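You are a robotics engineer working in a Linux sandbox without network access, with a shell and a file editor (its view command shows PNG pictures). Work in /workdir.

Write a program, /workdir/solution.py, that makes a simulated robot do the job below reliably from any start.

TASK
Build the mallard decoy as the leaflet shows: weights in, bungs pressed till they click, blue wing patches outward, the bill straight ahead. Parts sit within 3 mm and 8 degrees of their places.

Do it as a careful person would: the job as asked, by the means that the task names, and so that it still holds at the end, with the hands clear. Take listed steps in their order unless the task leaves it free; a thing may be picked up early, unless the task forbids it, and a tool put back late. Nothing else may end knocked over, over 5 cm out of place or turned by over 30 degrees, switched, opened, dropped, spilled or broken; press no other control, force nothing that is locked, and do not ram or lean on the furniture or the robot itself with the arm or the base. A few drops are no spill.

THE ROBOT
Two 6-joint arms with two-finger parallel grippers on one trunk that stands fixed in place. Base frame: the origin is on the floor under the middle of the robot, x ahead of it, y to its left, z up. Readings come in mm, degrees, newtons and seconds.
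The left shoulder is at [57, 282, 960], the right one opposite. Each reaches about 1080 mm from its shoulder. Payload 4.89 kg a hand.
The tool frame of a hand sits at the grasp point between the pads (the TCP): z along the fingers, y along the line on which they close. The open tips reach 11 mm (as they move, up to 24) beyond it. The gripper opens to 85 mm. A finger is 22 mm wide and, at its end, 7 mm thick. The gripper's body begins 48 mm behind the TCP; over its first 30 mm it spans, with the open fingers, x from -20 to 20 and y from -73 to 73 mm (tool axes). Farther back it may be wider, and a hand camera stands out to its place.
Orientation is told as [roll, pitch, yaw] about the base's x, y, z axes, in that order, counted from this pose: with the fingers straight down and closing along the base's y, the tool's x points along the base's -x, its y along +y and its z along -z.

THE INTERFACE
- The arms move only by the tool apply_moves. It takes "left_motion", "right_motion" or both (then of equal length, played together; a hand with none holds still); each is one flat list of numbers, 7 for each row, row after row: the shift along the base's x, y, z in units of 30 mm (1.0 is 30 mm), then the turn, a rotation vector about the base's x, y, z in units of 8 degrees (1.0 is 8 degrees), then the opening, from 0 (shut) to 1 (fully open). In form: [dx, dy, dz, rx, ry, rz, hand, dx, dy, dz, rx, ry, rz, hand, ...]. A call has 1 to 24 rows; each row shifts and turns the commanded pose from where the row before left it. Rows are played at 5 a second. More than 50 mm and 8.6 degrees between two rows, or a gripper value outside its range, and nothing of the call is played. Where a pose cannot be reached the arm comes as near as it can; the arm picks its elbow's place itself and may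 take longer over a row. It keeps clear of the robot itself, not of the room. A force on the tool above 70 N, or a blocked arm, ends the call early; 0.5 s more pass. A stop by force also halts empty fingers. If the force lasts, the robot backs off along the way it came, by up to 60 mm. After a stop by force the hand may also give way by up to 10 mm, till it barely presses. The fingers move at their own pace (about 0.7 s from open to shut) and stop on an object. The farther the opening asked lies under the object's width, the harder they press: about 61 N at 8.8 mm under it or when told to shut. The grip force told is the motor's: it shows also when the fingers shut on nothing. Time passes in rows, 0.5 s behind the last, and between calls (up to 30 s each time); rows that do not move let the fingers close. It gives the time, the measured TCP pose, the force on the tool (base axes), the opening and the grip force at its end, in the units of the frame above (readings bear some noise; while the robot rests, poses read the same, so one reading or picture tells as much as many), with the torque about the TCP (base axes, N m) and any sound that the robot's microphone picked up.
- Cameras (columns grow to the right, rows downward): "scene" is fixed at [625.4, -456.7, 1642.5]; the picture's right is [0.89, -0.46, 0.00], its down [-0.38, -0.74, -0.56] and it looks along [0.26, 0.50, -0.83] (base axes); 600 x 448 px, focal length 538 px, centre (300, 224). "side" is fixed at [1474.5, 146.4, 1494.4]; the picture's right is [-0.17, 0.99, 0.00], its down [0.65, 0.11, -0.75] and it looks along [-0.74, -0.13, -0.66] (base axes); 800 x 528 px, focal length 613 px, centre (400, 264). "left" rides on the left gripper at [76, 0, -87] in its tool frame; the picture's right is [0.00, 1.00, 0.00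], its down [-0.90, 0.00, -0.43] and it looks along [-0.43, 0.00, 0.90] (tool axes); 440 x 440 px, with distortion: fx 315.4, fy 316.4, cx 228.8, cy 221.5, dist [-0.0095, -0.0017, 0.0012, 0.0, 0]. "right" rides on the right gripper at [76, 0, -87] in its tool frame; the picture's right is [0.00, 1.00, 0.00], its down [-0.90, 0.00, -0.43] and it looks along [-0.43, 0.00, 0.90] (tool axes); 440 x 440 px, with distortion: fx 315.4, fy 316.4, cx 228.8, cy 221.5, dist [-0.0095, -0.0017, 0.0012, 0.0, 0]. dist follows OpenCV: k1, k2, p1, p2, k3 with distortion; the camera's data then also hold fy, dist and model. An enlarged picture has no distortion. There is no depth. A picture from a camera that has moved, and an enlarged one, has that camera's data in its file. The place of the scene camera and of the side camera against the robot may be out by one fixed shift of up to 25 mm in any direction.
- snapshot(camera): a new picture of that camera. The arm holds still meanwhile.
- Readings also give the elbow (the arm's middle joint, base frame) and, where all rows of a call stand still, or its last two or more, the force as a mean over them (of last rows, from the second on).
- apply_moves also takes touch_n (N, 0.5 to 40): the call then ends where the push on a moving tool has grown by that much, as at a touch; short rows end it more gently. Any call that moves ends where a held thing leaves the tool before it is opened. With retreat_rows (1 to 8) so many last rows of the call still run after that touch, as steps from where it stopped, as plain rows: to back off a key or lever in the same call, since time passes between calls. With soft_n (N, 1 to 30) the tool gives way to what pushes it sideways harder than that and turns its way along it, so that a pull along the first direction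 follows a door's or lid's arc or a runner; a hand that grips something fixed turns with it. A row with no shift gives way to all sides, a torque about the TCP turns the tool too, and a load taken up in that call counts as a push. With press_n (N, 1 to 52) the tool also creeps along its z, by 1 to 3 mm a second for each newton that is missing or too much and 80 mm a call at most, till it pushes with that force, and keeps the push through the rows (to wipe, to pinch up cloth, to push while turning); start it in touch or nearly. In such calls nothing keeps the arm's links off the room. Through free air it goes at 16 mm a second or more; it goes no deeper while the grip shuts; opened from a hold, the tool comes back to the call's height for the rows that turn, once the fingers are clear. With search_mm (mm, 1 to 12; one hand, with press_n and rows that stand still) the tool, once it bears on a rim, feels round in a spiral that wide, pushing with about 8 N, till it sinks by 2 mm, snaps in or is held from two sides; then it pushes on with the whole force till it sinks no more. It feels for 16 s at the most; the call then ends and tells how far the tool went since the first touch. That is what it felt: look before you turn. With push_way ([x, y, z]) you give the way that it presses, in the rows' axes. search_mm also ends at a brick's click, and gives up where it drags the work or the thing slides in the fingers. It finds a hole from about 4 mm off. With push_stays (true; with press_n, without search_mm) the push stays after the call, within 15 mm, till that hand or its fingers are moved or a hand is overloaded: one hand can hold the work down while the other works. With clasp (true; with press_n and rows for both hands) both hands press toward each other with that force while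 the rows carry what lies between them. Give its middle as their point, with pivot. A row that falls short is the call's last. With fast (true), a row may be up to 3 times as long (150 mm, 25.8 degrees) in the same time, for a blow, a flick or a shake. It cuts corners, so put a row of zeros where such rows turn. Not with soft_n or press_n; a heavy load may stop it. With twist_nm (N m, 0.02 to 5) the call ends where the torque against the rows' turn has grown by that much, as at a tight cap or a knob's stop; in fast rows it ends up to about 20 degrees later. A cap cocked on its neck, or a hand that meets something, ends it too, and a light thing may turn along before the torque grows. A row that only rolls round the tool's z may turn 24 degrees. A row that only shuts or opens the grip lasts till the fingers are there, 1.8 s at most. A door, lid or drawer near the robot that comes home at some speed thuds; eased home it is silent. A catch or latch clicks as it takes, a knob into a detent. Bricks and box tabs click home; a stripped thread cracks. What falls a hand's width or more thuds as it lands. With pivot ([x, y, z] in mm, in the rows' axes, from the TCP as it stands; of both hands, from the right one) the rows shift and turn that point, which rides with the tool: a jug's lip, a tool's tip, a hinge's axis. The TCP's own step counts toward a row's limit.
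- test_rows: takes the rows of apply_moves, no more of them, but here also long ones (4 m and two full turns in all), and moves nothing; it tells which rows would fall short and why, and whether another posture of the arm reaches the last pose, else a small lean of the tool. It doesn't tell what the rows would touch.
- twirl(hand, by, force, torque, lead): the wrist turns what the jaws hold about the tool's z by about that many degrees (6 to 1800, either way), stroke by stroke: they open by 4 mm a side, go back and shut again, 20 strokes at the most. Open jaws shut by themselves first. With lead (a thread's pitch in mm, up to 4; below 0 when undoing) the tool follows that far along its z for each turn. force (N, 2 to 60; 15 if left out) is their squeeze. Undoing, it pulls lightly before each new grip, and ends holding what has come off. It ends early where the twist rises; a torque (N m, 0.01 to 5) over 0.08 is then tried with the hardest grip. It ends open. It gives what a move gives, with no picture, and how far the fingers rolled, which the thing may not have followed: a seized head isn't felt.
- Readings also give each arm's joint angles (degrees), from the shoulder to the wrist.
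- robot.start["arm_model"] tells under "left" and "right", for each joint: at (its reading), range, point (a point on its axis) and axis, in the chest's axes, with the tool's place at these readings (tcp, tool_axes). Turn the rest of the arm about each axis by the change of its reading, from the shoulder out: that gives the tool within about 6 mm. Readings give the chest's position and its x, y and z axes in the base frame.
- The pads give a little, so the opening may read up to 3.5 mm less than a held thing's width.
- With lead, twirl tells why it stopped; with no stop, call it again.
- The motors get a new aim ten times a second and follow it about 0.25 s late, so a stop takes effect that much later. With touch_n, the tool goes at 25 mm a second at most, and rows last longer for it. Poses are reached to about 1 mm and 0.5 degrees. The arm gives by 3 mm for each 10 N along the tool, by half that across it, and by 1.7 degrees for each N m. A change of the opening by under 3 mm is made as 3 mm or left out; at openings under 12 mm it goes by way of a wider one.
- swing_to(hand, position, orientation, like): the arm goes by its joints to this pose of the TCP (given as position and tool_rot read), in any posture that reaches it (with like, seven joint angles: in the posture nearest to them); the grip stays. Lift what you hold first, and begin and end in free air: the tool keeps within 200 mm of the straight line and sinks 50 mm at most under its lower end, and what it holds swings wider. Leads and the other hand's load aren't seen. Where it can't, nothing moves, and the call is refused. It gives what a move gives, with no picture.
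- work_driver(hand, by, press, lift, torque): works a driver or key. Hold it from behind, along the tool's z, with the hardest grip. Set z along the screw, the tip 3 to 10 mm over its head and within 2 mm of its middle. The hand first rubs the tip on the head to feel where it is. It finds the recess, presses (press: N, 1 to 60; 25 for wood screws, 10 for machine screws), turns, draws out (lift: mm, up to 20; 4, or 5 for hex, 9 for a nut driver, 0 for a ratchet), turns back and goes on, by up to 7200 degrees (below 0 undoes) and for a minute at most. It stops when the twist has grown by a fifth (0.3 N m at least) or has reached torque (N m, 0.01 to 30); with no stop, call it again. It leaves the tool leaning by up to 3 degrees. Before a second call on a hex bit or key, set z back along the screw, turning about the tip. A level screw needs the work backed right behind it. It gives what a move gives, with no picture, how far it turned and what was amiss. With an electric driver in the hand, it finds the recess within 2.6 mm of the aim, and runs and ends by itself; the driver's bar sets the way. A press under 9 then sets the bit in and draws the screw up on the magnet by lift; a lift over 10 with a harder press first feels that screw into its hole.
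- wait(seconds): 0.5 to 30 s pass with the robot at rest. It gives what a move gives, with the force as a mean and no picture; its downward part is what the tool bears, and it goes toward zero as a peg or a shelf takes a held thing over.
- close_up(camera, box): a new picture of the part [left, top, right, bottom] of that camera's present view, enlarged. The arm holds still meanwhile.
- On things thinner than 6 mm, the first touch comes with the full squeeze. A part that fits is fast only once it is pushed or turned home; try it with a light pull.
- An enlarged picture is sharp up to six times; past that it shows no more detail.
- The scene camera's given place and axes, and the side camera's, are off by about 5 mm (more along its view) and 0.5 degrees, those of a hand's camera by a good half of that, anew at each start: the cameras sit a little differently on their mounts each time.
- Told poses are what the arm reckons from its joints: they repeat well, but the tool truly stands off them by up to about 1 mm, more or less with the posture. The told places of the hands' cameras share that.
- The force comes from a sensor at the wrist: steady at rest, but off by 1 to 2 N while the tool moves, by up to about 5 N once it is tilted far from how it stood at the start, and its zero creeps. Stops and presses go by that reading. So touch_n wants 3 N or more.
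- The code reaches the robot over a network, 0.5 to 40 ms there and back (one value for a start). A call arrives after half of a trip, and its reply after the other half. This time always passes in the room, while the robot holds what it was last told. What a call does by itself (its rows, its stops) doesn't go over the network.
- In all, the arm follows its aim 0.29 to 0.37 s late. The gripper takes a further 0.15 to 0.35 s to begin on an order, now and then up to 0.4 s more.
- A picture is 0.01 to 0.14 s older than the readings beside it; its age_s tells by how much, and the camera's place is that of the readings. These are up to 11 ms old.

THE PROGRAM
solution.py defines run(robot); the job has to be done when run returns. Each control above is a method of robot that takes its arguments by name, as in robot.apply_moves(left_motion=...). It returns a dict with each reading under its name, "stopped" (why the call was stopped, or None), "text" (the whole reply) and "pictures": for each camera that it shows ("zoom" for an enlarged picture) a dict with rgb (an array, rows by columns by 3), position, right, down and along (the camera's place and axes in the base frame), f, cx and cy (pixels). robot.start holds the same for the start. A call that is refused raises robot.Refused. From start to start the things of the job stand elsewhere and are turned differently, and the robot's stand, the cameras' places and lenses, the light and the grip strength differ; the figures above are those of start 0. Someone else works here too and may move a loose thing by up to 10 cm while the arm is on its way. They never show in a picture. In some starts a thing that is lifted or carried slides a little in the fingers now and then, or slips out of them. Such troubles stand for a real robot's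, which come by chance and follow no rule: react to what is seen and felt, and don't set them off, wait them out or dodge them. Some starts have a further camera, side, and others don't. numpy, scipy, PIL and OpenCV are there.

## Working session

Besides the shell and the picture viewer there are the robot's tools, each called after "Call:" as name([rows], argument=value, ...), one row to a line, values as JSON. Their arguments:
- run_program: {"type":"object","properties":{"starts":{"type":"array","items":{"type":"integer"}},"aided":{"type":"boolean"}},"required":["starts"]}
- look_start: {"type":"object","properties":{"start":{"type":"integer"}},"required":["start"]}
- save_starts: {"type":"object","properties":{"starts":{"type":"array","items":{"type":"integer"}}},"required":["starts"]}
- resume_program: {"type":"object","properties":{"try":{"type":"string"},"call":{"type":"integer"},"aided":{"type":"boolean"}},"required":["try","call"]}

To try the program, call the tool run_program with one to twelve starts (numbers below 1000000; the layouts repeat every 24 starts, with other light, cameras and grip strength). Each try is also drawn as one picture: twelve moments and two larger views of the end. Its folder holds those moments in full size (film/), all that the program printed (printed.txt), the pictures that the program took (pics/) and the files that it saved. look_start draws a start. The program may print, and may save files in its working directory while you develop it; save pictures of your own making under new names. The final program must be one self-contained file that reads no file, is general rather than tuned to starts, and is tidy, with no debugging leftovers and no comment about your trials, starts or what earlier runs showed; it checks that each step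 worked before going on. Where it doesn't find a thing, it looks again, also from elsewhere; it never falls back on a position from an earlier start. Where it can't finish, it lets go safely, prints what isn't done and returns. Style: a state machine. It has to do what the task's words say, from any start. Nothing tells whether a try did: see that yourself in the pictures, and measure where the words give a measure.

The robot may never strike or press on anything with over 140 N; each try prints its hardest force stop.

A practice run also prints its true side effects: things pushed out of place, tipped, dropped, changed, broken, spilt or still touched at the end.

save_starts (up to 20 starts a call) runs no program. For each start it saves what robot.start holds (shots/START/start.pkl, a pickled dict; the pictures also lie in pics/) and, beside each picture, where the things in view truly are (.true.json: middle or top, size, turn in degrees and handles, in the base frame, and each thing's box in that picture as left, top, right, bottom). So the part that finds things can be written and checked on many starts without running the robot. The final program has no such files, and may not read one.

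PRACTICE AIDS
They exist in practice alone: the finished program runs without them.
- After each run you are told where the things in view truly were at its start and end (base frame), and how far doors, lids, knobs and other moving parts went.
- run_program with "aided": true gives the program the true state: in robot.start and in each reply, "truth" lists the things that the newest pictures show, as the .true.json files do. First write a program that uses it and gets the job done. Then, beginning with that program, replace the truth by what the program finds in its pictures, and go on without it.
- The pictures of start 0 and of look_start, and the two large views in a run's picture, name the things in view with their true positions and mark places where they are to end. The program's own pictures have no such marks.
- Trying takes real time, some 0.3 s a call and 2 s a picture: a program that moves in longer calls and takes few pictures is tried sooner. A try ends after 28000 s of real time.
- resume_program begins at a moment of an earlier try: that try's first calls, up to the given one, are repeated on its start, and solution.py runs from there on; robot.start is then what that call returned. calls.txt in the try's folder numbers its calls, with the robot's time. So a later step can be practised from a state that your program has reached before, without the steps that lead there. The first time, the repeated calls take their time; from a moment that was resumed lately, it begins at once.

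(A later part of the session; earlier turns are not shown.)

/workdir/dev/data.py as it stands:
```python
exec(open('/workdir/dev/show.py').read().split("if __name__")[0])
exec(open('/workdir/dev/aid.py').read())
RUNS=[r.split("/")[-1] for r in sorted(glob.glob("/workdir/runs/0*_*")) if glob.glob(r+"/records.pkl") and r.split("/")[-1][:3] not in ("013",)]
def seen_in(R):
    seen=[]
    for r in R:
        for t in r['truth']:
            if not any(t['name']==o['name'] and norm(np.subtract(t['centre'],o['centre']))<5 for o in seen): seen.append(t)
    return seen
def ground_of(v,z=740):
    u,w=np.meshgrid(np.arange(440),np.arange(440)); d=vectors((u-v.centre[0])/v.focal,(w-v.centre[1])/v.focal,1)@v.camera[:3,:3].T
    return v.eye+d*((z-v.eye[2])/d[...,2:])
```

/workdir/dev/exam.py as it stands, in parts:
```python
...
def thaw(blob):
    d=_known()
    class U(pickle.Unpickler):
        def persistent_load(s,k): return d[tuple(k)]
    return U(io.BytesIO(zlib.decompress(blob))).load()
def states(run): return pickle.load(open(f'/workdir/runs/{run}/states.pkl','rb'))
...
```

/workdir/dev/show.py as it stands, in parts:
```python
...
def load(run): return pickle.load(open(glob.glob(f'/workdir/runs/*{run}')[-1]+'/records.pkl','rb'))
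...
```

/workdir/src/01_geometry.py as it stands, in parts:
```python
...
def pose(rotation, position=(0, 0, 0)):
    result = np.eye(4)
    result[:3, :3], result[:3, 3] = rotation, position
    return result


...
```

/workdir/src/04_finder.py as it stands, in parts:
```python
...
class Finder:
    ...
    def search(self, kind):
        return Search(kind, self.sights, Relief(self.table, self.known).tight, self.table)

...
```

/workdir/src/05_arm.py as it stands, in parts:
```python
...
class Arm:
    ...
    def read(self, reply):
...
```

Call:
run_program(starts=[112,116,118,119,120,121,122,123,124,125,137,138])

```text
start 112: the program ran to its end; ended at 674 s after 327 calls; force stops 0; side effects: none; picture: runs/028_start112/film.png
truly, at the start (base frame, mm): decoy body middle [916.0, -98.0, 775.0], turned -98.0 degrees; ballast weight middle [774.0, 161.0, 755.0], turned 92.0 degrees; left wing middle [685.0, -326.0, 754.0], turned 70.0 degrees; ballast weight middle [746.0, -51.0, 755.0], turned -141.0 degrees; right wing middle [851.0, -332.0, 754.0], turned 135.0 degrees; decoy tail middle [988.0, 231.0, 756.0], turned -155.0 degrees; neck dowel middle [693.0, -162.0, 771.0], turned -102.0 degrees; neck ring middle [777.0, 228.0, 744.0], turned 152.0 degrees; decoy head middle [954.0, -331.0, 772.0], turned 87.0 degrees; wooden bung middle [691.0, -49.0, 749.0], turned -92.0 degrees; wooden bung middle [699.0, 95.0, 749.0], turned -66.0 degrees; dowel block middle [693.0, -162.0, 750.0], turned -102.0 degrees
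truly, at the end (base frame, mm): decoy body middle [916.0, -98.0, 775.0], turned -98.0 degrees; ballast weight middle [883.0, -109.0, 775.0], turned -178.0 degrees; left wing middle [948.0, -91.0, 814.0], turned -98.0 degrees; ballast weight middle [944.0, -118.0, 775.0], turned -110.0 degrees; right wing middle [887.0, -83.0, 814.0], turned -98.0 degrees; decoy tail middle [932.0, 13.0, 816.0], turned -98.0 degrees; neck dowel middle [904.0, -185.0, 804.0], turned -67.0 degrees; neck ring middle [904.0, -185.0, 805.0], turned 52.0 degrees; decoy head middle [900.0, -214.0, 842.0], turned -98.0 degrees; wooden bung middle [945.0, -118.0, 802.0], turned -35.0 degrees; wooden bung middle [883.0, -109.0, 802.0], turned -95.0 degrees
The decoy is built.
 CALIBRATE SURVEY |weight: pick <slip> <thud> RECOVER SURVEY PEER EXAMINE ok ok |bung: ok ok |tail: pick SET_DOWN <slip> RECOVER SURVEY EXAMINE ok |left: ok |right: ok |dowel: ok EXAMINE |ring: ok |head: ok INSPECT FINISH

start 116: the program ran to its end; ended at 556 s after 288 calls; force stops 0; side effects: none; picture: runs/028_start116/film.png
truly, at the start (base frame, mm): decoy body middle [829.0, 118.0, 775.0], turned -92.0 degrees; ballast weight middle [961.0, 225.0, 755.0], turned 116.0 degrees; left wing middle [987.0, -45.0, 754.0], turned 70.0 degrees; ballast weight middle [1026.0, 145.0, 755.0], turned 144.0 degrees; right wing middle [900.0, -215.0, 754.0], turned -119.0 degrees; decoy tail middle [887.0, 304.0, 756.0], turned 0.0 degrees; neck dowel middle [778.0, -162.0, 771.0], turned -109.0 degrees; neck ring middle [794.0, 374.0, 744.0], turned 166.0 degrees; decoy head middle [738.0, -282.0, 772.0], turned 138.0 degrees; wooden bung middle [676.0, 65.0, 749.0], turned 164.0 degrees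; wooden bung middle [725.0, 379.0, 749.0], turned 128.0 degrees; dowel block middle [778.0, -162.0, 750.0], turned -109.0 degrees
truly, at the end (base frame, mm): decoy body middle [828.0, 118.0, 775.0], turned -92.0 degrees; ballast weight middle [859.0, 101.0, 775.0], turned 178.0 degrees; left wing middle [859.0, 128.0, 814.0], turned -92.0 degrees; ballast weight middle [797.0, 103.0, 775.0], turned 30.0 degrees; right wing middle [798.0, 130.0, 814.0], turned -93.0 degrees; decoy tail middle [833.0, 229.0, 816.0], turned -92.0 degrees; neck dowel middle [825.0, 31.0, 804.0], turned -140.0 degrees; neck ring middle [825.0, 31.0, 805.0], turned 33.0 degrees; decoy head middle [823.0, 1.0, 842.0], turned -93.0 degrees; wooden bung middle [858.0, 101.0, 802.0], turned 177.0 degrees; wooden bung middle [797.0, 104.0, 802.0], turned -90.0 degrees
The decoy is built.
 CALIBRATE SURVEY |weight: ok ok |bung: ok ok |tail: FETCH EXAMINE EXAMINE ok |left: pick SET_DOWN ok |right: ok |dowel: ok PRESS CHECK |ring: ok |head: ok INSPECT FINISH

start 118: the program ran to its end; ended at 581 s after 291 calls; force stops 0; side effects: none; picture: runs/028_start118/film.png
truly, at the start (base frame, mm): decoy body middle [945.0, 24.0, 775.0], turned 95.0 degrees; ballast weight middle [825.0, 81.0, 755.0], turned 143.0 degrees; left wing middle [684.0, -382.0, 754.0], turned -70.0 degrees; ballast weight middle [700.0, -58.0, 755.0], turned -41.0 degrees; right wing middle [882.0, -280.0, 754.0], turned 38.0 degrees; decoy tail middle [746.0, 112.0, 756.0], turned -11.0 degrees; neck dowel middle [684.0, -165.0, 771.0], turned -95.0 degrees; neck ring middle [826.0, -132.0, 744.0], turned -84.0 degrees; decoy head middle [843.0, -457.0, 772.0], turned -84.0 degrees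; wooden bung middle [822.0, -48.0, 749.0], turned 8.0 degrees; wooden bung middle [760.0, 210.0, 749.0], turned 85.0 degrees; dowel block middle [684.0, -165.0, 750.0], turned -95.0 degrees
truly, at the end (base frame, mm): decoy body middle [937.0, 118.0, 775.0], turned 94.0 degrees; ballast weight middle [904.0, 131.0, 775.0], turned -151.0 degrees; left wing middle [906.0, 104.0, 814.0], turned 94.0 degrees; ballast weight middle [966.0, 137.0, 775.0], turned 88.0 degrees; right wing middle [968.0, 109.0, 814.0], turned 95.0 degrees; decoy tail middle [945.0, 7.0, 816.0], turned 94.0 degrees; neck dowel middle [930.0, 205.0, 804.0], turned -146.0 degrees; neck ring middle [931.0, 205.0, 805.0], turned -5.0 degrees; decoy head middle [928.0, 234.0, 842.0], turned 95.0 degrees; wooden bung middle [904.0, 131.0, 802.0], turned 78.0 degrees; wooden bung middle [966.0, 136.0, 802.0], turned 61.0 degrees
The decoy is built.
 CALIBRATE SURVEY |weight: pick ALIGN SEEK_BODY CARRY put ok |bung: ok ok |tail: ok |left: pick SET_DOWN ok |right: pick SET_DOWN ok |dowel: ok |ring: ok |head: pick SET_DOWN ok INSPECT FINISH

start 119: the program ran to its end; ended at 482 s after 258 calls; force stops 0; side effects: none; picture: runs/028_start119/film.png
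truly, at the start (base frame, mm): decoy body middle [870.0, 34.0, 775.0], turned -90.0 degrees; ballast weight middle [691.0, 260.0, 755.0], turned -106.0 degrees; left wing middle [770.0, -221.0, 754.0], turned -40.0 degrees; ballast weight middle [706.0, 60.0, 755.0], turned 166.0 degrees; right wing middle [807.0, -342.0, 754.0], turned -174.0 degrees; decoy tail middle [986.0, 343.0, 756.0], turned -78.0 degrees; neck dowel middle [703.0, -34.0, 771.0], turned -81.0 degrees; neck ring middle [900.0, 255.0, 744.0], turned 168.0 degrees; decoy head middle [967.0, -227.0, 772.0], turned -130.0 degrees; wooden bung middle [762.0, 50.0, 749.0], turned 12.0 degrees; wooden bung middle [787.0, 267.0, 749.0], turned 178.0 degrees; dowel block middle [703.0, -34.0, 750.0], turned -81.0 degrees
truly, at the end (base frame, mm): decoy body middle [869.0, 33.0, 775.0], turned -90.0 degrees; ballast weight middle [900.0, 18.0, 775.0], turned -1.0 degrees; left wing middle [900.0, 45.0, 814.0], turned -90.0 degrees; ballast weight middle [838.0, 18.0, 775.0], turned -115.0 degrees; right wing middle [839.0, 45.0, 814.0], turned -90.0 degrees; decoy tail middle [870.0, 145.0, 816.0], turned -91.0 degrees; neck dowel middle [869.0, -54.0, 804.0], turned 146.0 degrees; neck ring middle [868.0, -54.0, 805.0], turned -161.0 degrees; decoy head middle [868.0, -84.0, 842.0], turned -90.0 degrees; wooden bung middle [900.0, 18.0, 802.0], turned 143.0 degrees; wooden bung middle [838.0, 18.0, 802.0], turned -96.0 degrees
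The decoy is built.
 CALIBRATE SURVEY |weight: ok ok |bung: ok ok |tail: ok |left: ok |right: ok |dowel: pick ALIGN SEEK_BODY CARRY put PRESS CHECK |ring: ok |head: ok INSPECT FINISH

start 120: the program ran to its end; ended at 568 s after 286 calls; force stops 0; side effects: none; picture: runs/028_start120/film.png
truly, at the start (base frame, mm): decoy body middle [875.0, 190.0, 775.0], turned 91.0 degrees; ballast weight middle [676.0, 354.0, 755.0], turned -16.0 degrees; left wing middle [698.0, -175.0, 754.0], turned 131.0 degrees; ballast weight middle [703.0, -4.0, 755.0], turned -172.0 degrees; right wing middle [865.0, -174.0, 754.0], turned -73.0 degrees; decoy tail middle [845.0, 389.0, 756.0], turned -117.0 degrees; neck dowel middle [716.0, -67.0, 771.0], turned -89.0 degrees; neck ring middle [757.0, 139.0, 744.0], turned -79.0 degrees; decoy head middle [1043.0, -207.0, 772.0], turned -60.0 degrees; wooden bung middle [897.0, -31.0, 749.0], turned 9.0 degrees; wooden bung middle [655.0, 146.0, 749.0], turned -42.0 degrees; dowel block middle [716.0, -67.0, 750.0], turned -89.0 degrees
truly, at the end (base frame, mm): decoy body middle [875.0, 189.0, 775.0], turned 91.0 degrees; ballast weight middle [906.0, 205.0, 775.0], turned 174.0 degrees; left wing middle [845.0, 178.0, 814.0], turned 91.0 degrees; ballast weight middle [844.0, 205.0, 775.0], turned 88.0 degrees; right wing middle [907.0, 179.0, 814.0], turned 91.0 degrees; decoy tail middle [877.0, 77.0, 816.0], turned 91.0 degrees; neck dowel middle [874.0, 277.0, 804.0], turned -92.0 degrees; neck ring middle [875.0, 277.0, 805.0], turned 176.0 degrees; decoy head middle [874.0, 308.0, 842.0], turned 91.0 degrees; wooden bung middle [906.0, 205.0, 802.0], turned 115.0 degrees; wooden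 bung middle [844.0, 205.0, 802.0], turned -179.0 degrees
The decoy is built.
 CALIBRATE SURVEY |weight: ok ok |bung: ok ok |tail: FETCH EXAMINE EXAMINE ok |left: ok |right: pick SET_DOWN ok |dowel: ok |ring: ok |head: pick SET_DOWN ok INSPECT FINISH

start 121: the program ran to its end; ended at 704 s after 342 calls; force stops 0; side effects: none; picture: runs/028_start121/film.png
truly, at the start (base frame, mm): decoy body middle [913.0, -126.0, 775.0], turned -98.0 degrees; ballast weight middle [799.0, 168.0, 755.0], turned 77.0 degrees; left wing middle [702.0, -425.0, 754.0], turned 163.0 degrees; ballast weight middle [772.0, -29.0, 755.0], turned 0.0 degrees; right wing middle [832.0, -486.0, 754.0], turned -66.0 degrees; decoy tail middle [937.0, 153.0, 756.0], turned -2.0 degrees; neck dowel middle [741.0, -275.0, 771.0], turned -83.0 degrees; neck ring middle [694.0, -58.0, 744.0], turned -44.0 degrees; decoy head middle [855.0, -346.0, 772.0], turned 7.0 degrees; wooden bung middle [766.0, -147.0, 749.0], turned -87.0 degrees; wooden bung middle [671.0, 158.0, 749.0], turned 54.0 degrees; dowel block middle [741.0, -275.0, 750.0], turned -83.0 degrees
truly, at the end (base frame, mm): decoy body middle [913.0, -126.0, 775.0], turned -98.0 degrees; ballast weight middle [879.0, -137.0, 775.0], turned 40.0 degrees; left wing middle [945.0, -119.0, 814.0], turned -98.0 degrees; ballast weight middle [942.0, -146.0, 775.0], turned -65.0 degrees; right wing middle [883.0, -110.0, 814.0], turned -98.0 degrees; decoy tail middle [929.0, -16.0, 816.0], turned -98.0 degrees; neck dowel middle [901.0, -213.0, 804.0], turned -53.0 degrees; neck ring middle [900.0, -213.0, 805.0], turned -38.0 degrees; decoy head middle [897.0, -242.0, 842.0], turned -98.0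 degrees; wooden bung middle [880.0, -137.0, 801.0], turned -149.0 degrees; wooden bung middle [941.0, -146.0, 802.0], turned 18.0 degrees
The decoy is built.
 CALIBRATE SURVEY |weight: ok pick <slip> <thud> RECOVER SURVEY PEER EXAMINE ok PEER |bung: ok ok PRESS CHECK |tail: pick SET_DOWN ok |left: ok |right: ok |dowel: ok |ring: ok |head: pick <slip> RECOVER SURVEY EXAMINE ok INSPECT FINISH

start 122: the program ran to its end; ended at 816 s after 381 calls; force stops 0; side effects: none; picture: runs/028_start122/film.png
truly, at the start (base frame, mm): decoy body middle [867.0, 105.0, 775.0], turned -81.0 degrees; ballast weight middle [672.0, 100.0, 755.0], turned -47.0 degrees; left wing middle [790.0, -268.0, 754.0], turned 149.0 degrees; ballast weight middle [693.0, 259.0, 755.0], turned 5.0 degrees; right wing middle [907.0, -145.0, 754.0], turned 10.0 degrees; decoy tail middle [795.0, 383.0, 756.0], turned -109.0 degrees; neck dowel middle [680.0, 3.0, 771.0], turned -74.0 degrees; neck ring middle [1022.0, 229.0, 744.0], turned -177.0 degrees; decoy head middle [1087.0, -186.0, 772.0], turned 19.0 degrees; wooden bung middle [752.0, 306.0, 749.0], turned -32.0 degrees; wooden bung middle [916.0, 360.0, 749.0], turned 84.0 degrees; dowel block middle [680.0, 3.0, 750.0], turned -74.0 degrees
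truly, at the end (base frame, mm): decoy body middle [867.0, 106.0, 775.0], turned -81.0 degrees; ballast weight middle [899.0, 95.0, 775.0], turned -38.0 degrees; left wing middle [896.0, 122.0, 814.0], turned -81.0 degrees; ballast weight middle [839.0, 86.0, 775.0], turned 152.0 degrees; right wing middle [834.0, 112.0, 814.0], turned -81.0 degrees; decoy tail middle [850.0, 217.0, 816.0], turned -81.0 degrees; neck dowel middle [881.0, 19.0, 804.0], turned -50.0 degrees; neck ring middle [881.0, 20.0, 805.0], turned 116.0 degrees; decoy head middle [885.0, -10.0, 842.0], turned -81.0 degrees; wooden bung middle [900.0, 95.0, 802.0], turned -57.0 degrees; wooden bung middle [839.0, 86.0, 802.0], turned 170.0 degrees
The decoy is built.
 CALIBRATE SURVEY |weight: ok ok |bung: ok ok |tail: ok |left: pick SET_DOWN <slip> RECOVER SURVEY EXAMINE pick SET_DOWN <slip> RECOVER SURVEY EXAMINE ok |right: ok |dowel: ok |ring: ok |head: pick SET_DOWN <slip> RECOVER SURVEY EXAMINE pick HAND_OVER CARRY SET_DOWN ok INSPECT FINISH

start 123: the program ran to its end; ended at 427 s after 235 calls; force stops 0; side effects: none; picture: runs/028_start123/film.png
truly, at the start (base frame, mm): decoy body middle [870.0, -17.0, 775.0], turned -90.0 degrees; ballast weight middle [736.0, 48.0, 755.0], turned -118.0 degrees; left wing middle [851.0, -433.0, 754.0], turned -92.0 degrees; ballast weight middle [651.0, 221.0, 755.0], turned -143.0 degrees; right wing middle [813.0, -249.0, 754.0], turned 78.0 degrees; decoy tail middle [901.0, 205.0, 756.0], turned 12.0 degrees; neck dowel middle [709.0, -224.0, 771.0], turned -64.0 degrees; neck ring middle [752.0, 359.0, 744.0], turned 134.0 degrees; decoy head middle [991.0, 26.0, 772.0], turned -84.0 degrees; wooden bung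 middle [750.0, -137.0, 749.0], turned 124.0 degrees; wooden bung middle [788.0, 223.0, 749.0], turned 111.0 degrees; dowel block middle [709.0, -224.0, 750.0], turned -64.0 degrees
truly, at the end (base frame, mm): decoy body middle [869.0, -17.0, 775.0], turned -90.0 degrees; ballast weight middle [901.0, -32.0, 775.0], turned 160.0 degrees; left wing middle [900.0, -6.0, 814.0], turned -90.0 degrees; ballast weight middle [839.0, -32.0, 775.0], turned -34.0 degrees; right wing middle [838.0, -5.0, 814.0], turned -90.0 degrees; decoy tail middle [869.0, 95.0, 816.0], turned -90.0 degrees; neck dowel middle [869.0, -104.0, 804.0], turned 104.0 degrees; neck ring middle [870.0, -104.0, 805.0], turned 19.0 degrees; decoy head middle [869.0, -135.0, 842.0], turned -90.0 degrees; wooden bung middle [900.0, -33.0, 802.0], turned 174.0 degrees; wooden bung middle [838.0, -32.0, 802.0], turned -145.0 degrees
The decoy is built.
 CALIBRATE SURVEY |weight: ok ok |bung: ok ok |tail: ok |left: ok |right: ok |dowel: ok |ring: ok |head: ok INSPECT FINISH

start 124: the program ran to its end; ended at 1281 s after 581 calls; force stops 0; side effects: none; picture: runs/028_start124/film.png
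truly, at the start (base frame, mm): decoy body middle [915.0, -84.0, 775.0], turned -65.0 degrees; ballast weight middle [755.0, 126.0, 755.0], turned -115.0 degrees; left wing middle [738.0, -407.0, 754.0], turned 10.0 degrees; ballast weight middle [815.0, 205.0, 755.0], turned 53.0 degrees; right wing middle [836.0, -278.0, 754.0], turned 1.0 degrees; decoy tail middle [993.0, 151.0, 756.0], turned -60.0 degrees; neck dowel middle [668.0, -118.0, 771.0], turned -95.0 degrees; neck ring middle [726.0, 20.0, 744.0], turned -34.0 degrees; decoy head middle [964.0, -391.0, 772.0], turned -12.0 degrees; wooden bung middle [763.0, 234.0, 749.0], turned -102.0 degrees; wooden bung middle [797.0, 337.0, 749.0], turned 72.0 degrees; dowel block middle [668.0, -118.0, 750.0], turned -95.0 degrees
truly, at the end (base frame, mm): decoy body middle [915.0, -86.0, 775.0], turned -67.0 degrees; ballast weight middle [950.0, -88.0, 775.0], turned -78.0 degrees; left wing middle [939.0, -63.0, 814.0], turned -67.0 degrees; ballast weight middle [893.0, -112.0, 775.0], turned 168.0 degrees; right wing middle [882.0, -88.0, 814.0], turned -67.0 degrees; decoy tail middle [871.0, 17.0, 816.0], turned -67.0 degrees; neck dowel middle [950.0, -166.0, 804.0], turned 170.0 degrees; neck ring middle [950.0, -166.0, 806.0], turned -147.0 degrees; decoy head middle [963.0, -193.0, 842.0], turned -66.0 degrees; wooden bung middle [950.0, -88.0, 802.0], turned -125.0 degrees; wooden bung middle [893.0, -113.0, 802.0], turned -104.0 degrees
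The decoy is built.
 CALIBRATE SURVEY |weight: ok pick <slip> <thud> RECOVER SURVEY PEER EXAMINE pick ALIGN <slip> RECOVER SURVEY PEER EXAMINE SHOVE EXAMINE EXAMINE SURVEY PEER EXAMINE SURVEY PEER SHOVE EXAMINE pick HAND_OVER CARRY SET_DOWN ok EXAMINE EXAMINE |bung: ok ok EXAMINE |tail: ok EXAMINE |left: pick SET_DOWN ok EXAMINE |right: ok |dowel: ok PRESS CHECK EXAMINE |ring: FETCH GRASP EXAMINE EXAMINE ok EXAMINE |head: ok INSPECT FINISH

start 125: the program ran to its end; ended at 960 s after 426 calls; force stops 0; side effects: dc tail on the floor; picture: runs/028_start125/film.png
truly, at the start (base frame, mm): decoy body middle [854.0, 0.0, 775.0], turned -94.0 degrees; ballast weight middle [776.0, 363.0, 755.0], turned -20.0 degrees; left wing middle [723.0, -391.0, 754.0], turned 14.0 degrees; ballast weight middle [967.0, 151.0, 755.0], turned 119.0 degrees; right wing middle [871.0, -260.0, 754.0], turned 85.0 degrees; decoy tail middle [874.0, 204.0, 756.0], turned -163.0 degrees; neck dowel middle [702.0, -150.0, 771.0], turned -91.0 degrees; neck ring middle [728.0, 182.0, 744.0], turned -139.0 degrees; decoy head middle [682.0, -236.0, 772.0], turned -157.0 degrees; wooden bung middle [876.0, 282.0, 749.0], turned -154.0 degrees; wooden bung middle [965.0, 201.0, 749.0], turned 54.0 degrees; dowel block middle [702.0, -150.0, 750.0], turned -91.0 degrees
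truly, at the end (base frame, mm): decoy body middle [854.0, 1.0, 775.0], turned -94.0 degrees; ballast weight middle [884.0, -17.0, 775.0], turned 63.0 degrees; left wing middle [723.0, -391.0, 754.0], turned 14.0 degrees; ballast weight middle [821.0, -12.0, 775.0], turned 112.0 degrees; right wing middle [871.0, -260.0, 754.0], turned 85.0 degrees; decoy tail middle [677.0, 208.0, 13.0], turned 156.0 degrees; neck dowel middle [702.0, -150.0, 771.0], turned -91.0 degrees; neck ring middle [728.0, 182.0, 744.0], turned -139.0 degrees; decoy head middle [682.0, -236.0, 772.0], turned -157.0 degrees; wooden bung middle [884.0, -17.0, 802.0], turned -125.0 degrees; wooden bung middle [822.0, -12.0, 802.0], turned 41.0 degrees
Not done: tail, left wing, right wing, dowel, ring, head
 CALIBRATE SURVEY |weight: ok ok |bung: ok ok |tail: pick <slip> <thud> RECOVER <thud> SURVEY SURVEY SURVEY SURVEY SURVEY SURVEY SURVEY SURVEY GIVE_UP

start 137: the program ran to its end; ended at 669 s after 331 calls; force stops 0; side effects: none; picture: runs/028_start137/film.png
truly, at the start (base frame, mm): decoy body middle [885.0, -31.0, 775.0], turned -69.0 degrees; ballast weight middle [728.0, -96.0, 755.0], turned 174.0 degrees; left wing middle [705.0, -368.0, 754.0], turned -73.0 degrees; ballast weight middle [740.0, 248.0, 755.0], turned -149.0 degrees; right wing middle [934.0, -270.0, 754.0], turned 94.0 degrees; decoy tail middle [863.0, 322.0, 756.0], turned -19.0 degrees; neck dowel middle [700.0, -204.0, 771.0], turned -105.0 degrees; neck ring middle [876.0, 245.0, 744.0], turned 24.0 degrees; decoy head middle [1058.0, -271.0, 772.0], turned 52.0 degrees; wooden bung middle [735.0, 173.0, 749.0], turned -139.0 degrees; wooden bung middle [676.0, 142.0,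 749.0], turned 120.0 degrees; dowel block middle [700.0, -204.0, 750.0], turned -105.0 degrees
truly, at the end (base frame, mm): decoy body middle [918.0, 50.0, 775.0], turned -68.0 degrees; ballast weight middle [895.0, 23.0, 775.0], turned 34.0 degrees; left wing middle [942.0, 72.0, 814.0], turned -68.0 degrees; ballast weight middle [953.0, 47.0, 775.0], turned 146.0 degrees; right wing middle [884.0, 49.0, 814.0], turned -68.0 degrees; decoy tail middle [876.0, 154.0, 816.0], turned -68.0 degrees; neck dowel middle [950.0, -31.0, 804.0], turned -101.0 degrees; neck ring middle [949.0, -31.0, 805.0], turned 111.0 degrees; decoy head middle [961.0, -59.0, 842.0], turned -68.0 degrees; wooden bung middle [952.0, 47.0, 802.0], turned -148.0 degrees; wooden bung middle [895.0, 24.0, 802.0], turned -124.0 degrees
The decoy is built.
 CALIBRATE SURVEY |weight: pick ALIGN SEEK_BODY <slip> <thud> RECOVER SURVEY PEER EXAMINE ok ok |bung: ok ok |tail: ok |left: ok |right: pick SET_DOWN ok |dowel: ok PRESS CHECK |ring: ok |head: pick SET_DOWN ok INSPECT FINISH

start 138: the program ran to its end; ended at 470 s after 246 calls; force stops 0; side effects: none; picture: runs/028_start138/film.png
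truly, at the start (base frame, mm): decoy body middle [911.0, -58.0, 775.0], turned -115.0 degrees; ballast weight middle [799.0, 145.0, 755.0], turned -149.0 degrees; left wing middle [697.0, 8.0, 754.0], turned -12.0 degrees; ballast weight middle [731.0, 204.0, 755.0], turned -99.0 degrees; right wing middle [719.0, -324.0, 754.0], turned 62.0 degrees; decoy tail middle [809.0, 333.0, 756.0], turned 51.0 degrees; neck dowel middle [708.0, -195.0, 771.0], turned -59.0 degrees; neck ring middle [850.0, 231.0, 744.0], turned -125.0 degrees; decoy head middle [963.0, -359.0, 772.0], turned 101.0 degrees; wooden bung middle [716.0, 78.0, 749.0], turned -167.0 degrees; wooden bung middle [917.0, 192.0, 749.0], turned -110.0 degrees; dowel block middle [708.0, -195.0, 750.0], turned -59.0 degrees
truly, at the end (base frame, mm): decoy body middle [911.0, -58.0, 775.0], turned -115.0 degrees; ballast weight middle [876.0, -59.0, 775.0], turned 142.0 degrees; left wing middle [943.0, -61.0, 814.0], turned -115.0 degrees; ballast weight middle [932.0, -86.0, 775.0], turned -77.0 degrees; right wing middle [887.0, -35.0, 814.0], turned -115.0 degrees; decoy tail middle [958.0, 43.0, 816.0], turned -116.0 degrees; neck dowel middle [874.0, -138.0, 804.0], turned 51.0 degrees; neck ring middle [874.0, -138.0, 805.0], turned -74.0 degrees; decoy head middle [862.0, -165.0, 842.0], turned -115.0 degrees; wooden bung middle [932.0, -85.0, 802.0], turned -166.0 degrees; wooden bung middle [876.0, -59.0, 802.0], turned -53.0 degrees
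The decoy is built.
 CALIBRATE SURVEY |weight: ok ok |bung: ok ok |tail: pick SET_DOWN ok |left: ok |right: ok |dowel: ok |ring: ok |head: ok INSPECT FINISH
```

```bash
cd /workdir && grep -n -A28 "== FETCH tail" runs/028_start125/log.txt | cut -c1-230; n=$(grep -m1 "== CARRY tail" runs/028_start125/log.txt | sed -e 's/.*call \([0-9]*\) .*/\1/'); echo $n; sed -n "$((n-1)),$((n+8))p" runs/028_start125/calls.txt | cut -c1-260
```

```text
156:== FETCH tail   [call 111 t 189.6 cpu 20]
157-    #41 fetch: 0.99 n 174 [ 0.23 -0.56 -0.04  0.    0.03 -0.96]
158-== GRASP tail   [call 113 t 195.2 cpu 20]
159-    at grasp: off [-0.43  0.18 -0.03 -0.27  0.13 -0.18] force [-0.1  0.2  0.9] None
160-    shut: 49.6 of 49.7 force [-0.1  0.1  1. ] [-0.45  0.27 -0.13 -0.27  0.13 -0.18]
161-== CARRY tail   [call 116 t 202.1 cpu 20]
162-    load 0.5: 0.96 n 138 [ 0.    0.22 -0.11 -0.19  0.12  0.14]
163-    #42 load
164-    carry Errand.SEAT cost 0.2
165-      !! stopped: stopped in row 6 (left hand): the held thing left the tool; the commanded pose is now the measured one
166-      ~~ heard: thud
167-== RECOVER tail   [call 118 t 204.1 cpu 20]
168-      ~~ heard: thud, thud
169-== SURVEY tail   [call 119 t 205.9 cpu 20]
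170-    #43 survey
171-    #44 survey
172-    #45 survey
173-    #46 survey
174-    #47 survey
175-    #48 survey
176-    #49 survey
177-    #50 survey
178-    body found q 0.83 support 0.90 n 1212 at [854.04   0.67 739.33   0.     0.   -94.23] from [854.04   0.15 739.67  -0.    -0.   -94.7 ]
179-    leaflet q 0.73 support 0.82 n 165 at [1182.76   48.2   739.67    0.     -0.      9.98] from [1178.14   62.2   739.67    0.      0.      9.45]
180-    found dowel block q 0.88 s 7453 at [ 701.55 -149.31  749.67] tilt 0 True
181-    #51 survey
182-    #52 survey
183-    #53 survey
184-    #54 survey
116
115 200.3 s apply_moves
116 202.1 s apply_moves
117 202.1 s close_up
118 204.1 s apply_moves
119 205.9 s apply_moves
120 212.5 s apply_moves
121 214.9 s apply_moves
122 214.9 s close_up
123 217.6 s apply_moves
124 217.6 s close_up
```

View /workdir/runs/028_start125/film.png

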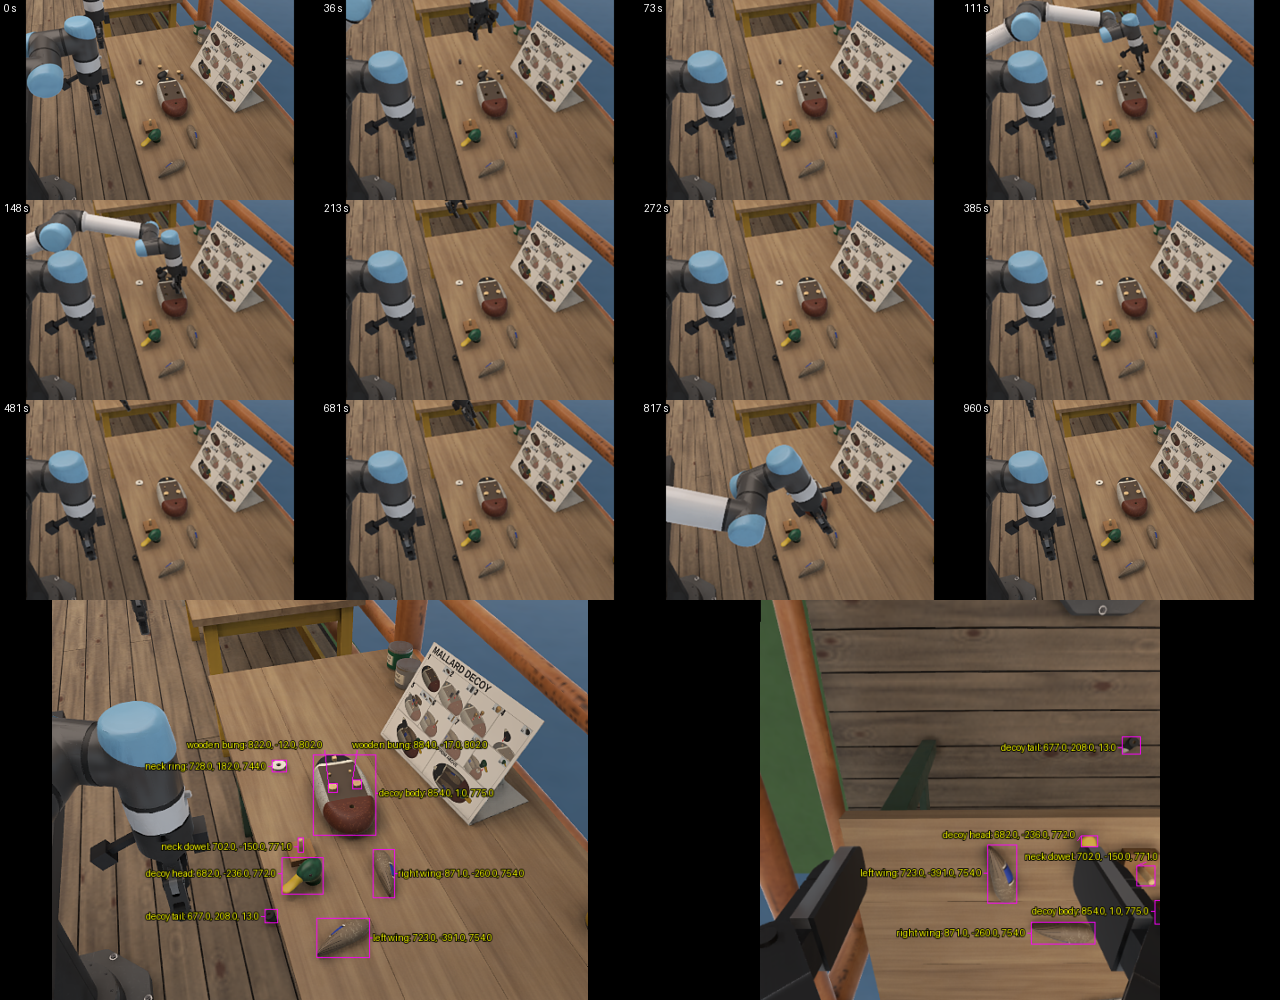

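```bash
cd /workdir && cat dev/exam.py | head -30; cat > /tmp/s1.py <<'EOF'
exec(open('/workdir/dev/exam.py').read().split("if __name__")[0])
import re,glob,os
for run in sorted(glob.glob('/workdir/runs/02[378]_*')):
    log=open(run+'/log.txt').read().split('\n')
    if not any('left the tool' in l for l in log): continue
    S=pickle.load(open(run+'/states.pkl','rb'))
    for i,l in enumerate(log):
        if 'left the tool' in l:
            rec=next(x for x in log[i:] if x.startswith('== RECOVER')); call=int(re.search(r'call (\d+)',rec).group(1))
            prev=[x for x in log[:i] if x.startswith('==')][-1]
            b=thaw(S[call][1],None); p=b.arm.pose[:3,3]
            ex=next((x for x in log[i:] if 'examined' in x),'')
            m=re.search(r'at \[(.*?)\] tilt (\d+)',ex)
            q=np.array([float(v) for v in m.group(1).split()]) if m else p*np.nan
            print(os.path.basename(run),prev.split()[1],b.step.kind.name,re.search(r'row \d+',l).group(0),'tool',p.round(),'->',q.round(),'moved',np.round(norm((q-p)[:2])),'tilt',m and m.group(2))
EOF
OMP_NUM_THREADS=1 python3 /tmp/s1.py
```

```text
# the EXAMINE cases of earlier runs
exec(open('/workdir/dev/data.py').read())
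import io, zlib
def _known():
    d = {('k', k.name): k for k in ALL.values()}; d.update({('s', i): s for i, s in enumerate(STEPS)}); d[('r', 0)] = None
    d.update({('c', c.__name__): c for c in (Arm, World, Thing, Plan, Hold, Errand, Builder, State)})
    return d
def thaw(blob):
    d=_known()
    class U(pickle.Unpickler):
        def persistent_load(s,k): return d[tuple(k)]
    return U(io.BytesIO(zlib.decompress(blob))).load()
def states(run): return pickle.load(open(f'/workdir/runs/{run}/states.pkl','rb'))
def cases(runs):
    for run in runs:
        S=states(run); R=load(run); calls=sorted(S)
        for c,n in zip(calls,calls[1:]+[10**9]):
            if S[c][0]!='EXAMINE': continue
            rec=[r for r in R if c<r['call']<=n and r['text'].startswith('examine')]
            if not rec: continue
            b=thaw(S[c][1]); part=b.part
            tr=[t for t in seen_in(rec) if t['name'] in NAMES and NAMES[t['name']][0] is part.kind]
            t=min(tr,key=lambda t:norm(part.middle()-t['centre'])) if tr else None
            yield run,c,b,part,[view_of(r) for r in rec if 'wide' in r['text']],[view_of(r) for r in rec if 'close' in r['text']],tTraceback (most recent call last):
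  File "/tmp/s1.py", line 11, in <module>
    b=thaw(S[call][1],None); p=b.arm.pose[:3,3]
TypeError: thaw() takes 1 positional argument but 2 were given
```

```bash
cd /workdir && awk '/left the tool/{c++} c>=1' runs/028_start124/log.txt | grep -v -E "#[0-9]+ (survey|load|examine (wide|close))$|^    load |leaflet|look around" | cut -c1-190 | sed -n 1,135p
```

```text
      !! stopped: stopped in row 12 (right hand): the held thing left the tool; the commanded pose is now the measured one
      ~~ heard: thud
== RECOVER weight   [call 61 t 109.9 cpu 14]
== SURVEY weight   [call 62 t 111.7 cpu 15]
    body found q 0.90 support 0.92 n 1104 at [915.36 -84.28 739.14   0.     0.   -65.02] from [915.9  -84.33 739.66   0.     0.   -63.37]
    found dowel block q 0.87 s 6704 at [ 667.77 -117.16  749.66] tilt 0 True
    found weight q 0.90 s 680 at [807.06  18.87 752.62] tilt 112 True
== PEER weight   [call 83 t 157.7 cpu 20]
    #27 body 3: 0.95 n 485 [-0.58  1.02  1.3   0.    0.    0.22] z 740.4
    bore: -0.31
== PLAN weight   [call 85 t 166.1 cpu 20]
== EXAMINE weight   [call 85 t 166.1 cpu 20]
    examined: q 0.96 moved 3 0.90 n 730 at [806.48  20.18 749.5 ] tilt 90 of 29
== PLAN weight   [call 94 t 178.5 cpu 28]
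    plan left Errand.SEAT cost 11.4 part [817.    30.88 749.49  35.53 -84.79  35.55] grip [  18.27    4.88   39.56  -63.5    -8.36 -153.31]
== FETCH weight   [call 94 t 178.5 cpu 33]
    #34 fetch: 0.85 n 248 [-0.3  -0.21  0.19  0.27 -0.01  0.  ]
== GRASP weight   [call 96 t 195.9 cpu 33]
    at grasp: off [ 1.18  0.3  -1.37 -0.25 -0.28  0.01] force [1.1 0.1 0. ] stopped in row 10 (left hand): the force on the tool changed by as much as was asked; the commanded pose now lies 
    shut: 17.3 of 17.4 force [ 1.6 -0.2  0.2] [ 1.22  0.46 -1.42 -0.25 -0.28  0.01]
== CARRY weight   [call 99 t 202.3 cpu 33]
    carry Errand.SEAT cost 3.9
== ALIGN weight   [call 102 t 208.8 cpu 34]
    #37 body 4: 0.97 n 388 [ 0.65 -0.09  0.23  0.   -0.   -0.04] z 740.7
    align off 29.14 0.72
      !! stopped: stopped in row 4 (left hand): the held thing left the tool; the commanded pose is now the measured one
== RECOVER weight   [call 104 t 210.0 cpu 34]
== SURVEY weight   [call 105 t 211.8 cpu 34]
    body found q 0.88 support 0.91 n 1471 at [915.25 -84.55 739.08   0.     0.   -64.89] from [915.65 -82.98 739.71   0.     0.   -64.31]
    found dowel block q 0.88 s 6116 at [ 667.04 -118.93  749.71] tilt 0 True
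    found weight q 0.79 s 1058 at [1059.09 -108.02  748.78] tilt 90 True
== PEER weight   [call 125 t 253.3 cpu 39]
    #46 body 3: 0.93 n 432 [0.4  0.01 0.56 0.   0.   0.09] z 739.6
    bore: -0.37
== PLAN weight   [call 127 t 261.0 cpu 40]
== EXAMINE weight   [call 127 t 261.0 cpu 40]
    examined: q 0.93 moved 2 0.87 n 757 at [1061.65 -107.96  748.78] tilt 90 of 21
== PLAN weight   [call 137 t 274.8 cpu 46]
== SHOVE weight   [call 137 t 274.8 cpu 58]
    Errand.DRAG from [1055.19 -106.34  780.46] to [1053.8 -224.3  765.3] force [0.2 3.3 4.3] None
== PLAN weight   [call 144 t 314.8 cpu 58]
== EXAMINE weight   [call 144 t 314.8 cpu 58]
    examined: q 0.96 moved 77 0.03 n 738 at [1058.55 -216.75  747.28] tilt 87 of 1
== PLAN weight   [call 154 t 329.9 cpu 60]
== EXAMINE weight   [call 154 t 329.9 cpu 60]
    examined: q 0.84 moved 1 0.65 n 631 at [1038.85 -142.68  748.68] tilt 90 of 12
== PLAN weight   [call 164 t 346.9 cpu 64]
== SURVEY weight   [call 164 t 346.9 cpu 71]
    body found q 0.91 support 0.88 n 1102 at [913.54 -87.03 738.91  -0.     0.   -67.63] from [913.17 -87.68 739.67   0.     0.   -67.52]
    found dowel block q 0.87 s 6531 at [ 667.17 -117.81  749.67] tilt 0 True
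    found head q 0.83 s 12246 at [ 962.9  -391.73  766.74] tilt 168 True
    found left wing q 0.78 s 10543 at [ 737.68 -409.38  755.59] tilt 3 True
    found right wing q 0.67 s 9027 at [ 835.54 -279.54  756.54] tilt 11 True
    found tail q 0.93 s 8112 at [992.84 151.64 755.17] tilt 0 True
    found ring q 0.84 s 1875 at [726.85  18.72 748.88] tilt 166 True
    found bung q 0.92 s 1845 at [761.66 234.27 753.44] tilt 158 True
    found bung q 0.86 s 1410 at [798.09 337.31 754.98] tilt 127 True
    found weight q 0.92 s 1109 at [1036.58 -144.46  749.28] tilt 92 True
== PEER weight   [call 184 t 398.4 cpu 82]
    #73 body 3: 0.98 n 476 [-0.33  0.87  1.5  -0.    0.    0.21] z 740.4
    bore: -0.32
== PLAN weight   [call 186 t 412.4 cpu 82]
== EXAMINE weight   [call 186 t 412.4 cpu 82]
    examined: q 0.94 moved 2 0.81 n 691 at [1039.37 -142.61  748.32] tilt 90 of 29
== PLAN weight   [call 199 t 439.7 cpu 89]
== SURVEY weight   [call 199 t 439.7 cpu 98]
    body found q 0.90 support 0.89 n 1462 at [913.79 -87.3  739.25  -0.     0.   -67.49] from [912.83 -87.35 739.71   0.     0.   -67.72]
    found dowel block q 0.87 s 6170 at [ 667.41 -117.96  749.71] tilt 0 True
    found head q 0.85 s 12059 at [ 963.76 -391.01  766.73] tilt 167 True
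    found tail q 0.93 s 11073 at [992.86 150.56 756.16] tilt 1 True
    found right wing q 0.73 s 10191 at [ 835.87 -279.81  757.05] tilt 11 True
    found left wing q 0.78 s 8233 at [ 737.61 -408.67  754.7 ] tilt 2 True
    found ring q 0.78 s 3335 at [725.12  19.39 745.11] tilt 179 True
    found bung q 0.92 s 1820 at [761.77 234.29 753.92] tilt 153 True
    found bung q 0.92 s 1280 at [795.63 335.97 754.12] tilt 150 True
== PEER weight   [call 219 t 491.5 cpu 108]
    #88 body 3: 0.92 n 450 [-0.66  0.69  0.93 -0.    0.    0.1 ] z 740.2
    bore: -0.32
== PLAN weight   [call 221 t 504.7 cpu 109]
== SHOVE weight   [call 221 t 504.7 cpu 114]
    Errand.PUSH from [1024.57 -114.33  773.6 ] to [1040.6 -151.7  775. ] force [-0.3  1.2  2.6] None
== PLAN weight   [call 229 t 534.6 cpu 114]
== EXAMINE weight   [call 229 t 534.6 cpu 114]
    examined: q 0.96 moved 1 0.68 n 731 at [1052.74 -172.91  748.22] tilt 90 of 29
== PLAN weight   [call 239 t 546.6 cpu 122]
    plan right Errand.HAND_OVER cost 40.0 part [1057.75 -187.04  748.16  -54.57  -77.26  -54.76] grip [ 26.73  -5.33  15.   -52.38  90.73 -90.73]
== FETCH weight   [call 239 t 546.6 cpu 125]
    #95 fetch: 0.96 n 206 [ 0.12 -0.28 -0.35 -0.2  -0.   -0.  ]
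== GRASP weight   [call 242 t 568.8 cpu 125]
    at grasp: off [-0.77  0.37  0.78 -0.19  0.2  -0.08] force [0.5 0.1 0.4] None
    shut: 30.0 of 30.0 force [ 0.3 -0.2  0.7] [-0.7   0.46  0.59 -0.19  0.2  -0.08]
== CARRY weight   [call 245 t 575.3 cpu 125]
    carry Errand.HAND_OVER cost 29.2
== HAND_OVER weight   [call 246 t 575.3 cpu 126]
    #98 taker
    #99 taker
    #100 taker sees 0.94 n 388 [ 0.14 -0.55  0.38  0.   -0.24 -0.11]
    at grasp: off [-0.44 -1.05  0.8  -0.08  0.18  0.21] force [ 3.5 -0.2  2.5] None
    shut: 17.3 of 17.5 force [7.5 0.  2.3] [ 0.25 -0.73  0.16 -0.18  0.18  0.21]
== CARRY weight   [call 261 t 609.5 cpu 126]
    carry Errand.SET_DOWN cost 9.1
== SET_DOWN weight   [call 262 t 609.5 cpu 127]
    set down: stopped in row 6 (left hand): the force on the tool changed by as much as was asked; the commanded pose now lies on the row's line, as far along as the tool got [750.11 119.76 
== PLAN weight   [call 270 t 630.5 cpu 127]
    plan right Errand.SEAT cost 0.5 part [750.11 119.76 739.74   0.     0.     0.37] grip [-0.87  0.   42.17  0.   -5.    0.  ]
== FETCH weight   [call 270 t 630.5 cpu 128]
    #103 fetch: 0.88 n 221 [ 0.11 -1.08 -0.4  -0.02 -0.02 -0.  ]
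== GRASP weight   [call 275 t 645.0 cpu 128]
    at grasp: off [-0.06 -0.49 -0.09  0.08  0.02  0.08] force [-0.1  0.   1.2] None
    shut: 17.3 of 17.5 force [ 0.2 -0.5  1.1] [-0.07 -0.49 -0.19  0.18  0.02  0.08]
== CARRY weight   [call 278 t 651.3 cpu 128]
    carry Errand.SEAT cost 0.0
== ALIGN weight   [call 280 t 655.6 cpu 128]
    #106 body 4: 0.90 n 471 [ 1.1  -0.49 -0.39  0.   -0.   -0.09] z 739.8
    align off 29.47 0.44
    #108 body 1: 0.98 n 228 [-0.08  0.08  0.25  0.   -0.   -0.01] z 740.0
    align off 1.05 0.48
== SEAT weight   [call 283 t 657.5 cpu 129]
    over: [ 0.47  0.61  2.46 -0.12 -0.21 89.8 ]
    seat: None height -14.34 want -12.0 F [ 0.4  0.1 -0.1]
    seated at [  0.49   0.04 -14.29  -0.29  -0.23  89.83]
== CHECK weight   [call 288 t 664.2 cpu 129]
    #110 body 1.5: 0.95 n 315 [ 0.12 -0.   -0.11  0.   -0.   -0.02] z 739.9
    #111 seated: 0.06 n 96 [ 0.01 -0.08 28.87  0.08 -0.01 -0.  ]
    bore: 0.18
== PLAN weight   [call 289 t 664.2 cpu 129]
== EXAMINE bung   [call 289 t 664.2 cpu 129]
    examined: q 0.98 moved 3 0.88 n 1123 at [763.2  233.73 749.32] tilt 0 of 45
== PLAN bung   [call 298 t 679.2 cpu 142]
== EXAMINE bung   [call 298 t 679.2 cpu 142]
    examined: q 0.88 moved 3 0.82 n 1144 at [796.7  337.12 749.97] tilt 0 of 45
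== PLAN bung   [call 309 t 714.1 cpu 154]
    plan right Errand.SEAT cost 3.1 part [763.21 233.71 739.82  -0.13  -0.    46.54] grip [ -3.79   0.    35.88   0.   -15.     0.  ]
== FETCH bung   [call 309 t 714.1 cpu 156]
    #124 fetch: 0.99 n 381 [ 0.29 -0.18 -0.07  0.02 -0.07 -0.  ]
```

```bash
cd /workdir && sed -i 's/thaw(S\[call\]\[1\],None)/thaw(S[call][1])/' /tmp/s1.py && OMP_NUM_THREADS=1 python3 /tmp/s1.py
```

```text
023_start20 GRASP weight row 6 tool [1022.  148.  832.] -> [1027.  146.  755.] moved 5.0 tilt 0
023_start20 SET_DOWN left wing row 4 tool [694. -31. 791.] -> [692. -39. 754.] moved 8.0 tilt 1
023_start20 RECOVER dowel row 4 tool [820. -54. 919.] -> [692. -39. 754.] moved 129.0 tilt 1
023_start20 CARRY dowel row 10 tool [820. -54. 919.] -> [778. -98. 746.] moved 60.0 tilt 90
023_start23 GRASP weight row 5 tool [703.  60. 830.] -> [706.  61. 755.] moved 3.0 tilt 180
023_start98 ALIGN right wing row 4 tool [832.  89. 865.] -> [826. 112. 820.] moved 24.0 tilt 20
027_start103 GRASP left wing row 6 tool [ 704. -172.  815.] -> [ 727. -171.  754.] moved 22.0 tilt 0
027_start105 CARRY left wing row 11 tool [ 800. -223.  887.] -> [ 749. -233.  750.] moved 52.0 tilt 161
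027_start109 CARRY right wing row 7 tool [ 807. -282.  896.] -> [ 774. -319.  753.] moved 49.0 tilt 1
027_start109 CARRY ring row 6 tool [732. 343. 887.] -> [642. 357. 744.] moved 91.0 tilt 180
027_start110 CARRY ring row 10 tool [854. 178. 885.] -> [869. 209. 745.] moved 34.0 tilt 180
027_start139 CARRY weight row 6 tool [782. 177. 881.] -> [757. 238. 749.] moved 65.0 tilt 90
027_start139 CARRY tail row 4 tool [896. 216. 866.] -> [960. 152. 753.] moved 91.0 tilt 171
028_start112 CARRY weight row 5 tool [805. 121. 882.] -> [708. 197. 749.] moved 124.0 tilt 90
028_start112 SET_DOWN tail row 13 tool [877. 114. 866.] -> [776. 207. 756.] moved 137.0 tilt 0
028_start121 CARRY weight row 12 tool [845.  45. 884.] -> [742.  95. 748.] moved 114.0 tilt 90
028_start121 CARRY head row 6 tool [ 846. -333.  904.] -> [ 799. -357.  772.] moved 52.0 tilt 0
028_start122 SET_DOWN left wing row 4 tool [ 764. -250.  881.] -> [ 795. -244.  754.] moved 31.0 tilt 0
028_start122 SET_DOWN left wing row 6 tool [ 755. -206.  882.] -> [ 774. -230.  754.] moved 30.0 tilt 1
028_start122 SET_DOWN head row 20 tool [ 784. -117.  904.] -> [ 896. -140.  759.] moved 114.0 tilt 82
028_start124 CARRY weight row 12 tool [864.  71. 882.] -> [806.  20. 750.] moved 77.0 tilt 90
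028_start124 ALIGN weight row 4 tool [891. -91. 849.] -> [1062. -108.  749.] moved 172.0 tilt 90
028_start125 CARRY tail row 6 tool [863. 174. 865.] -> [nan nan nan] moved nan tilt None
028_start137 SEEK_BODY weight row 17 tool [ 882. -179. 1034.] -> [878. -78. 749.] moved 101.0 tilt 90
```

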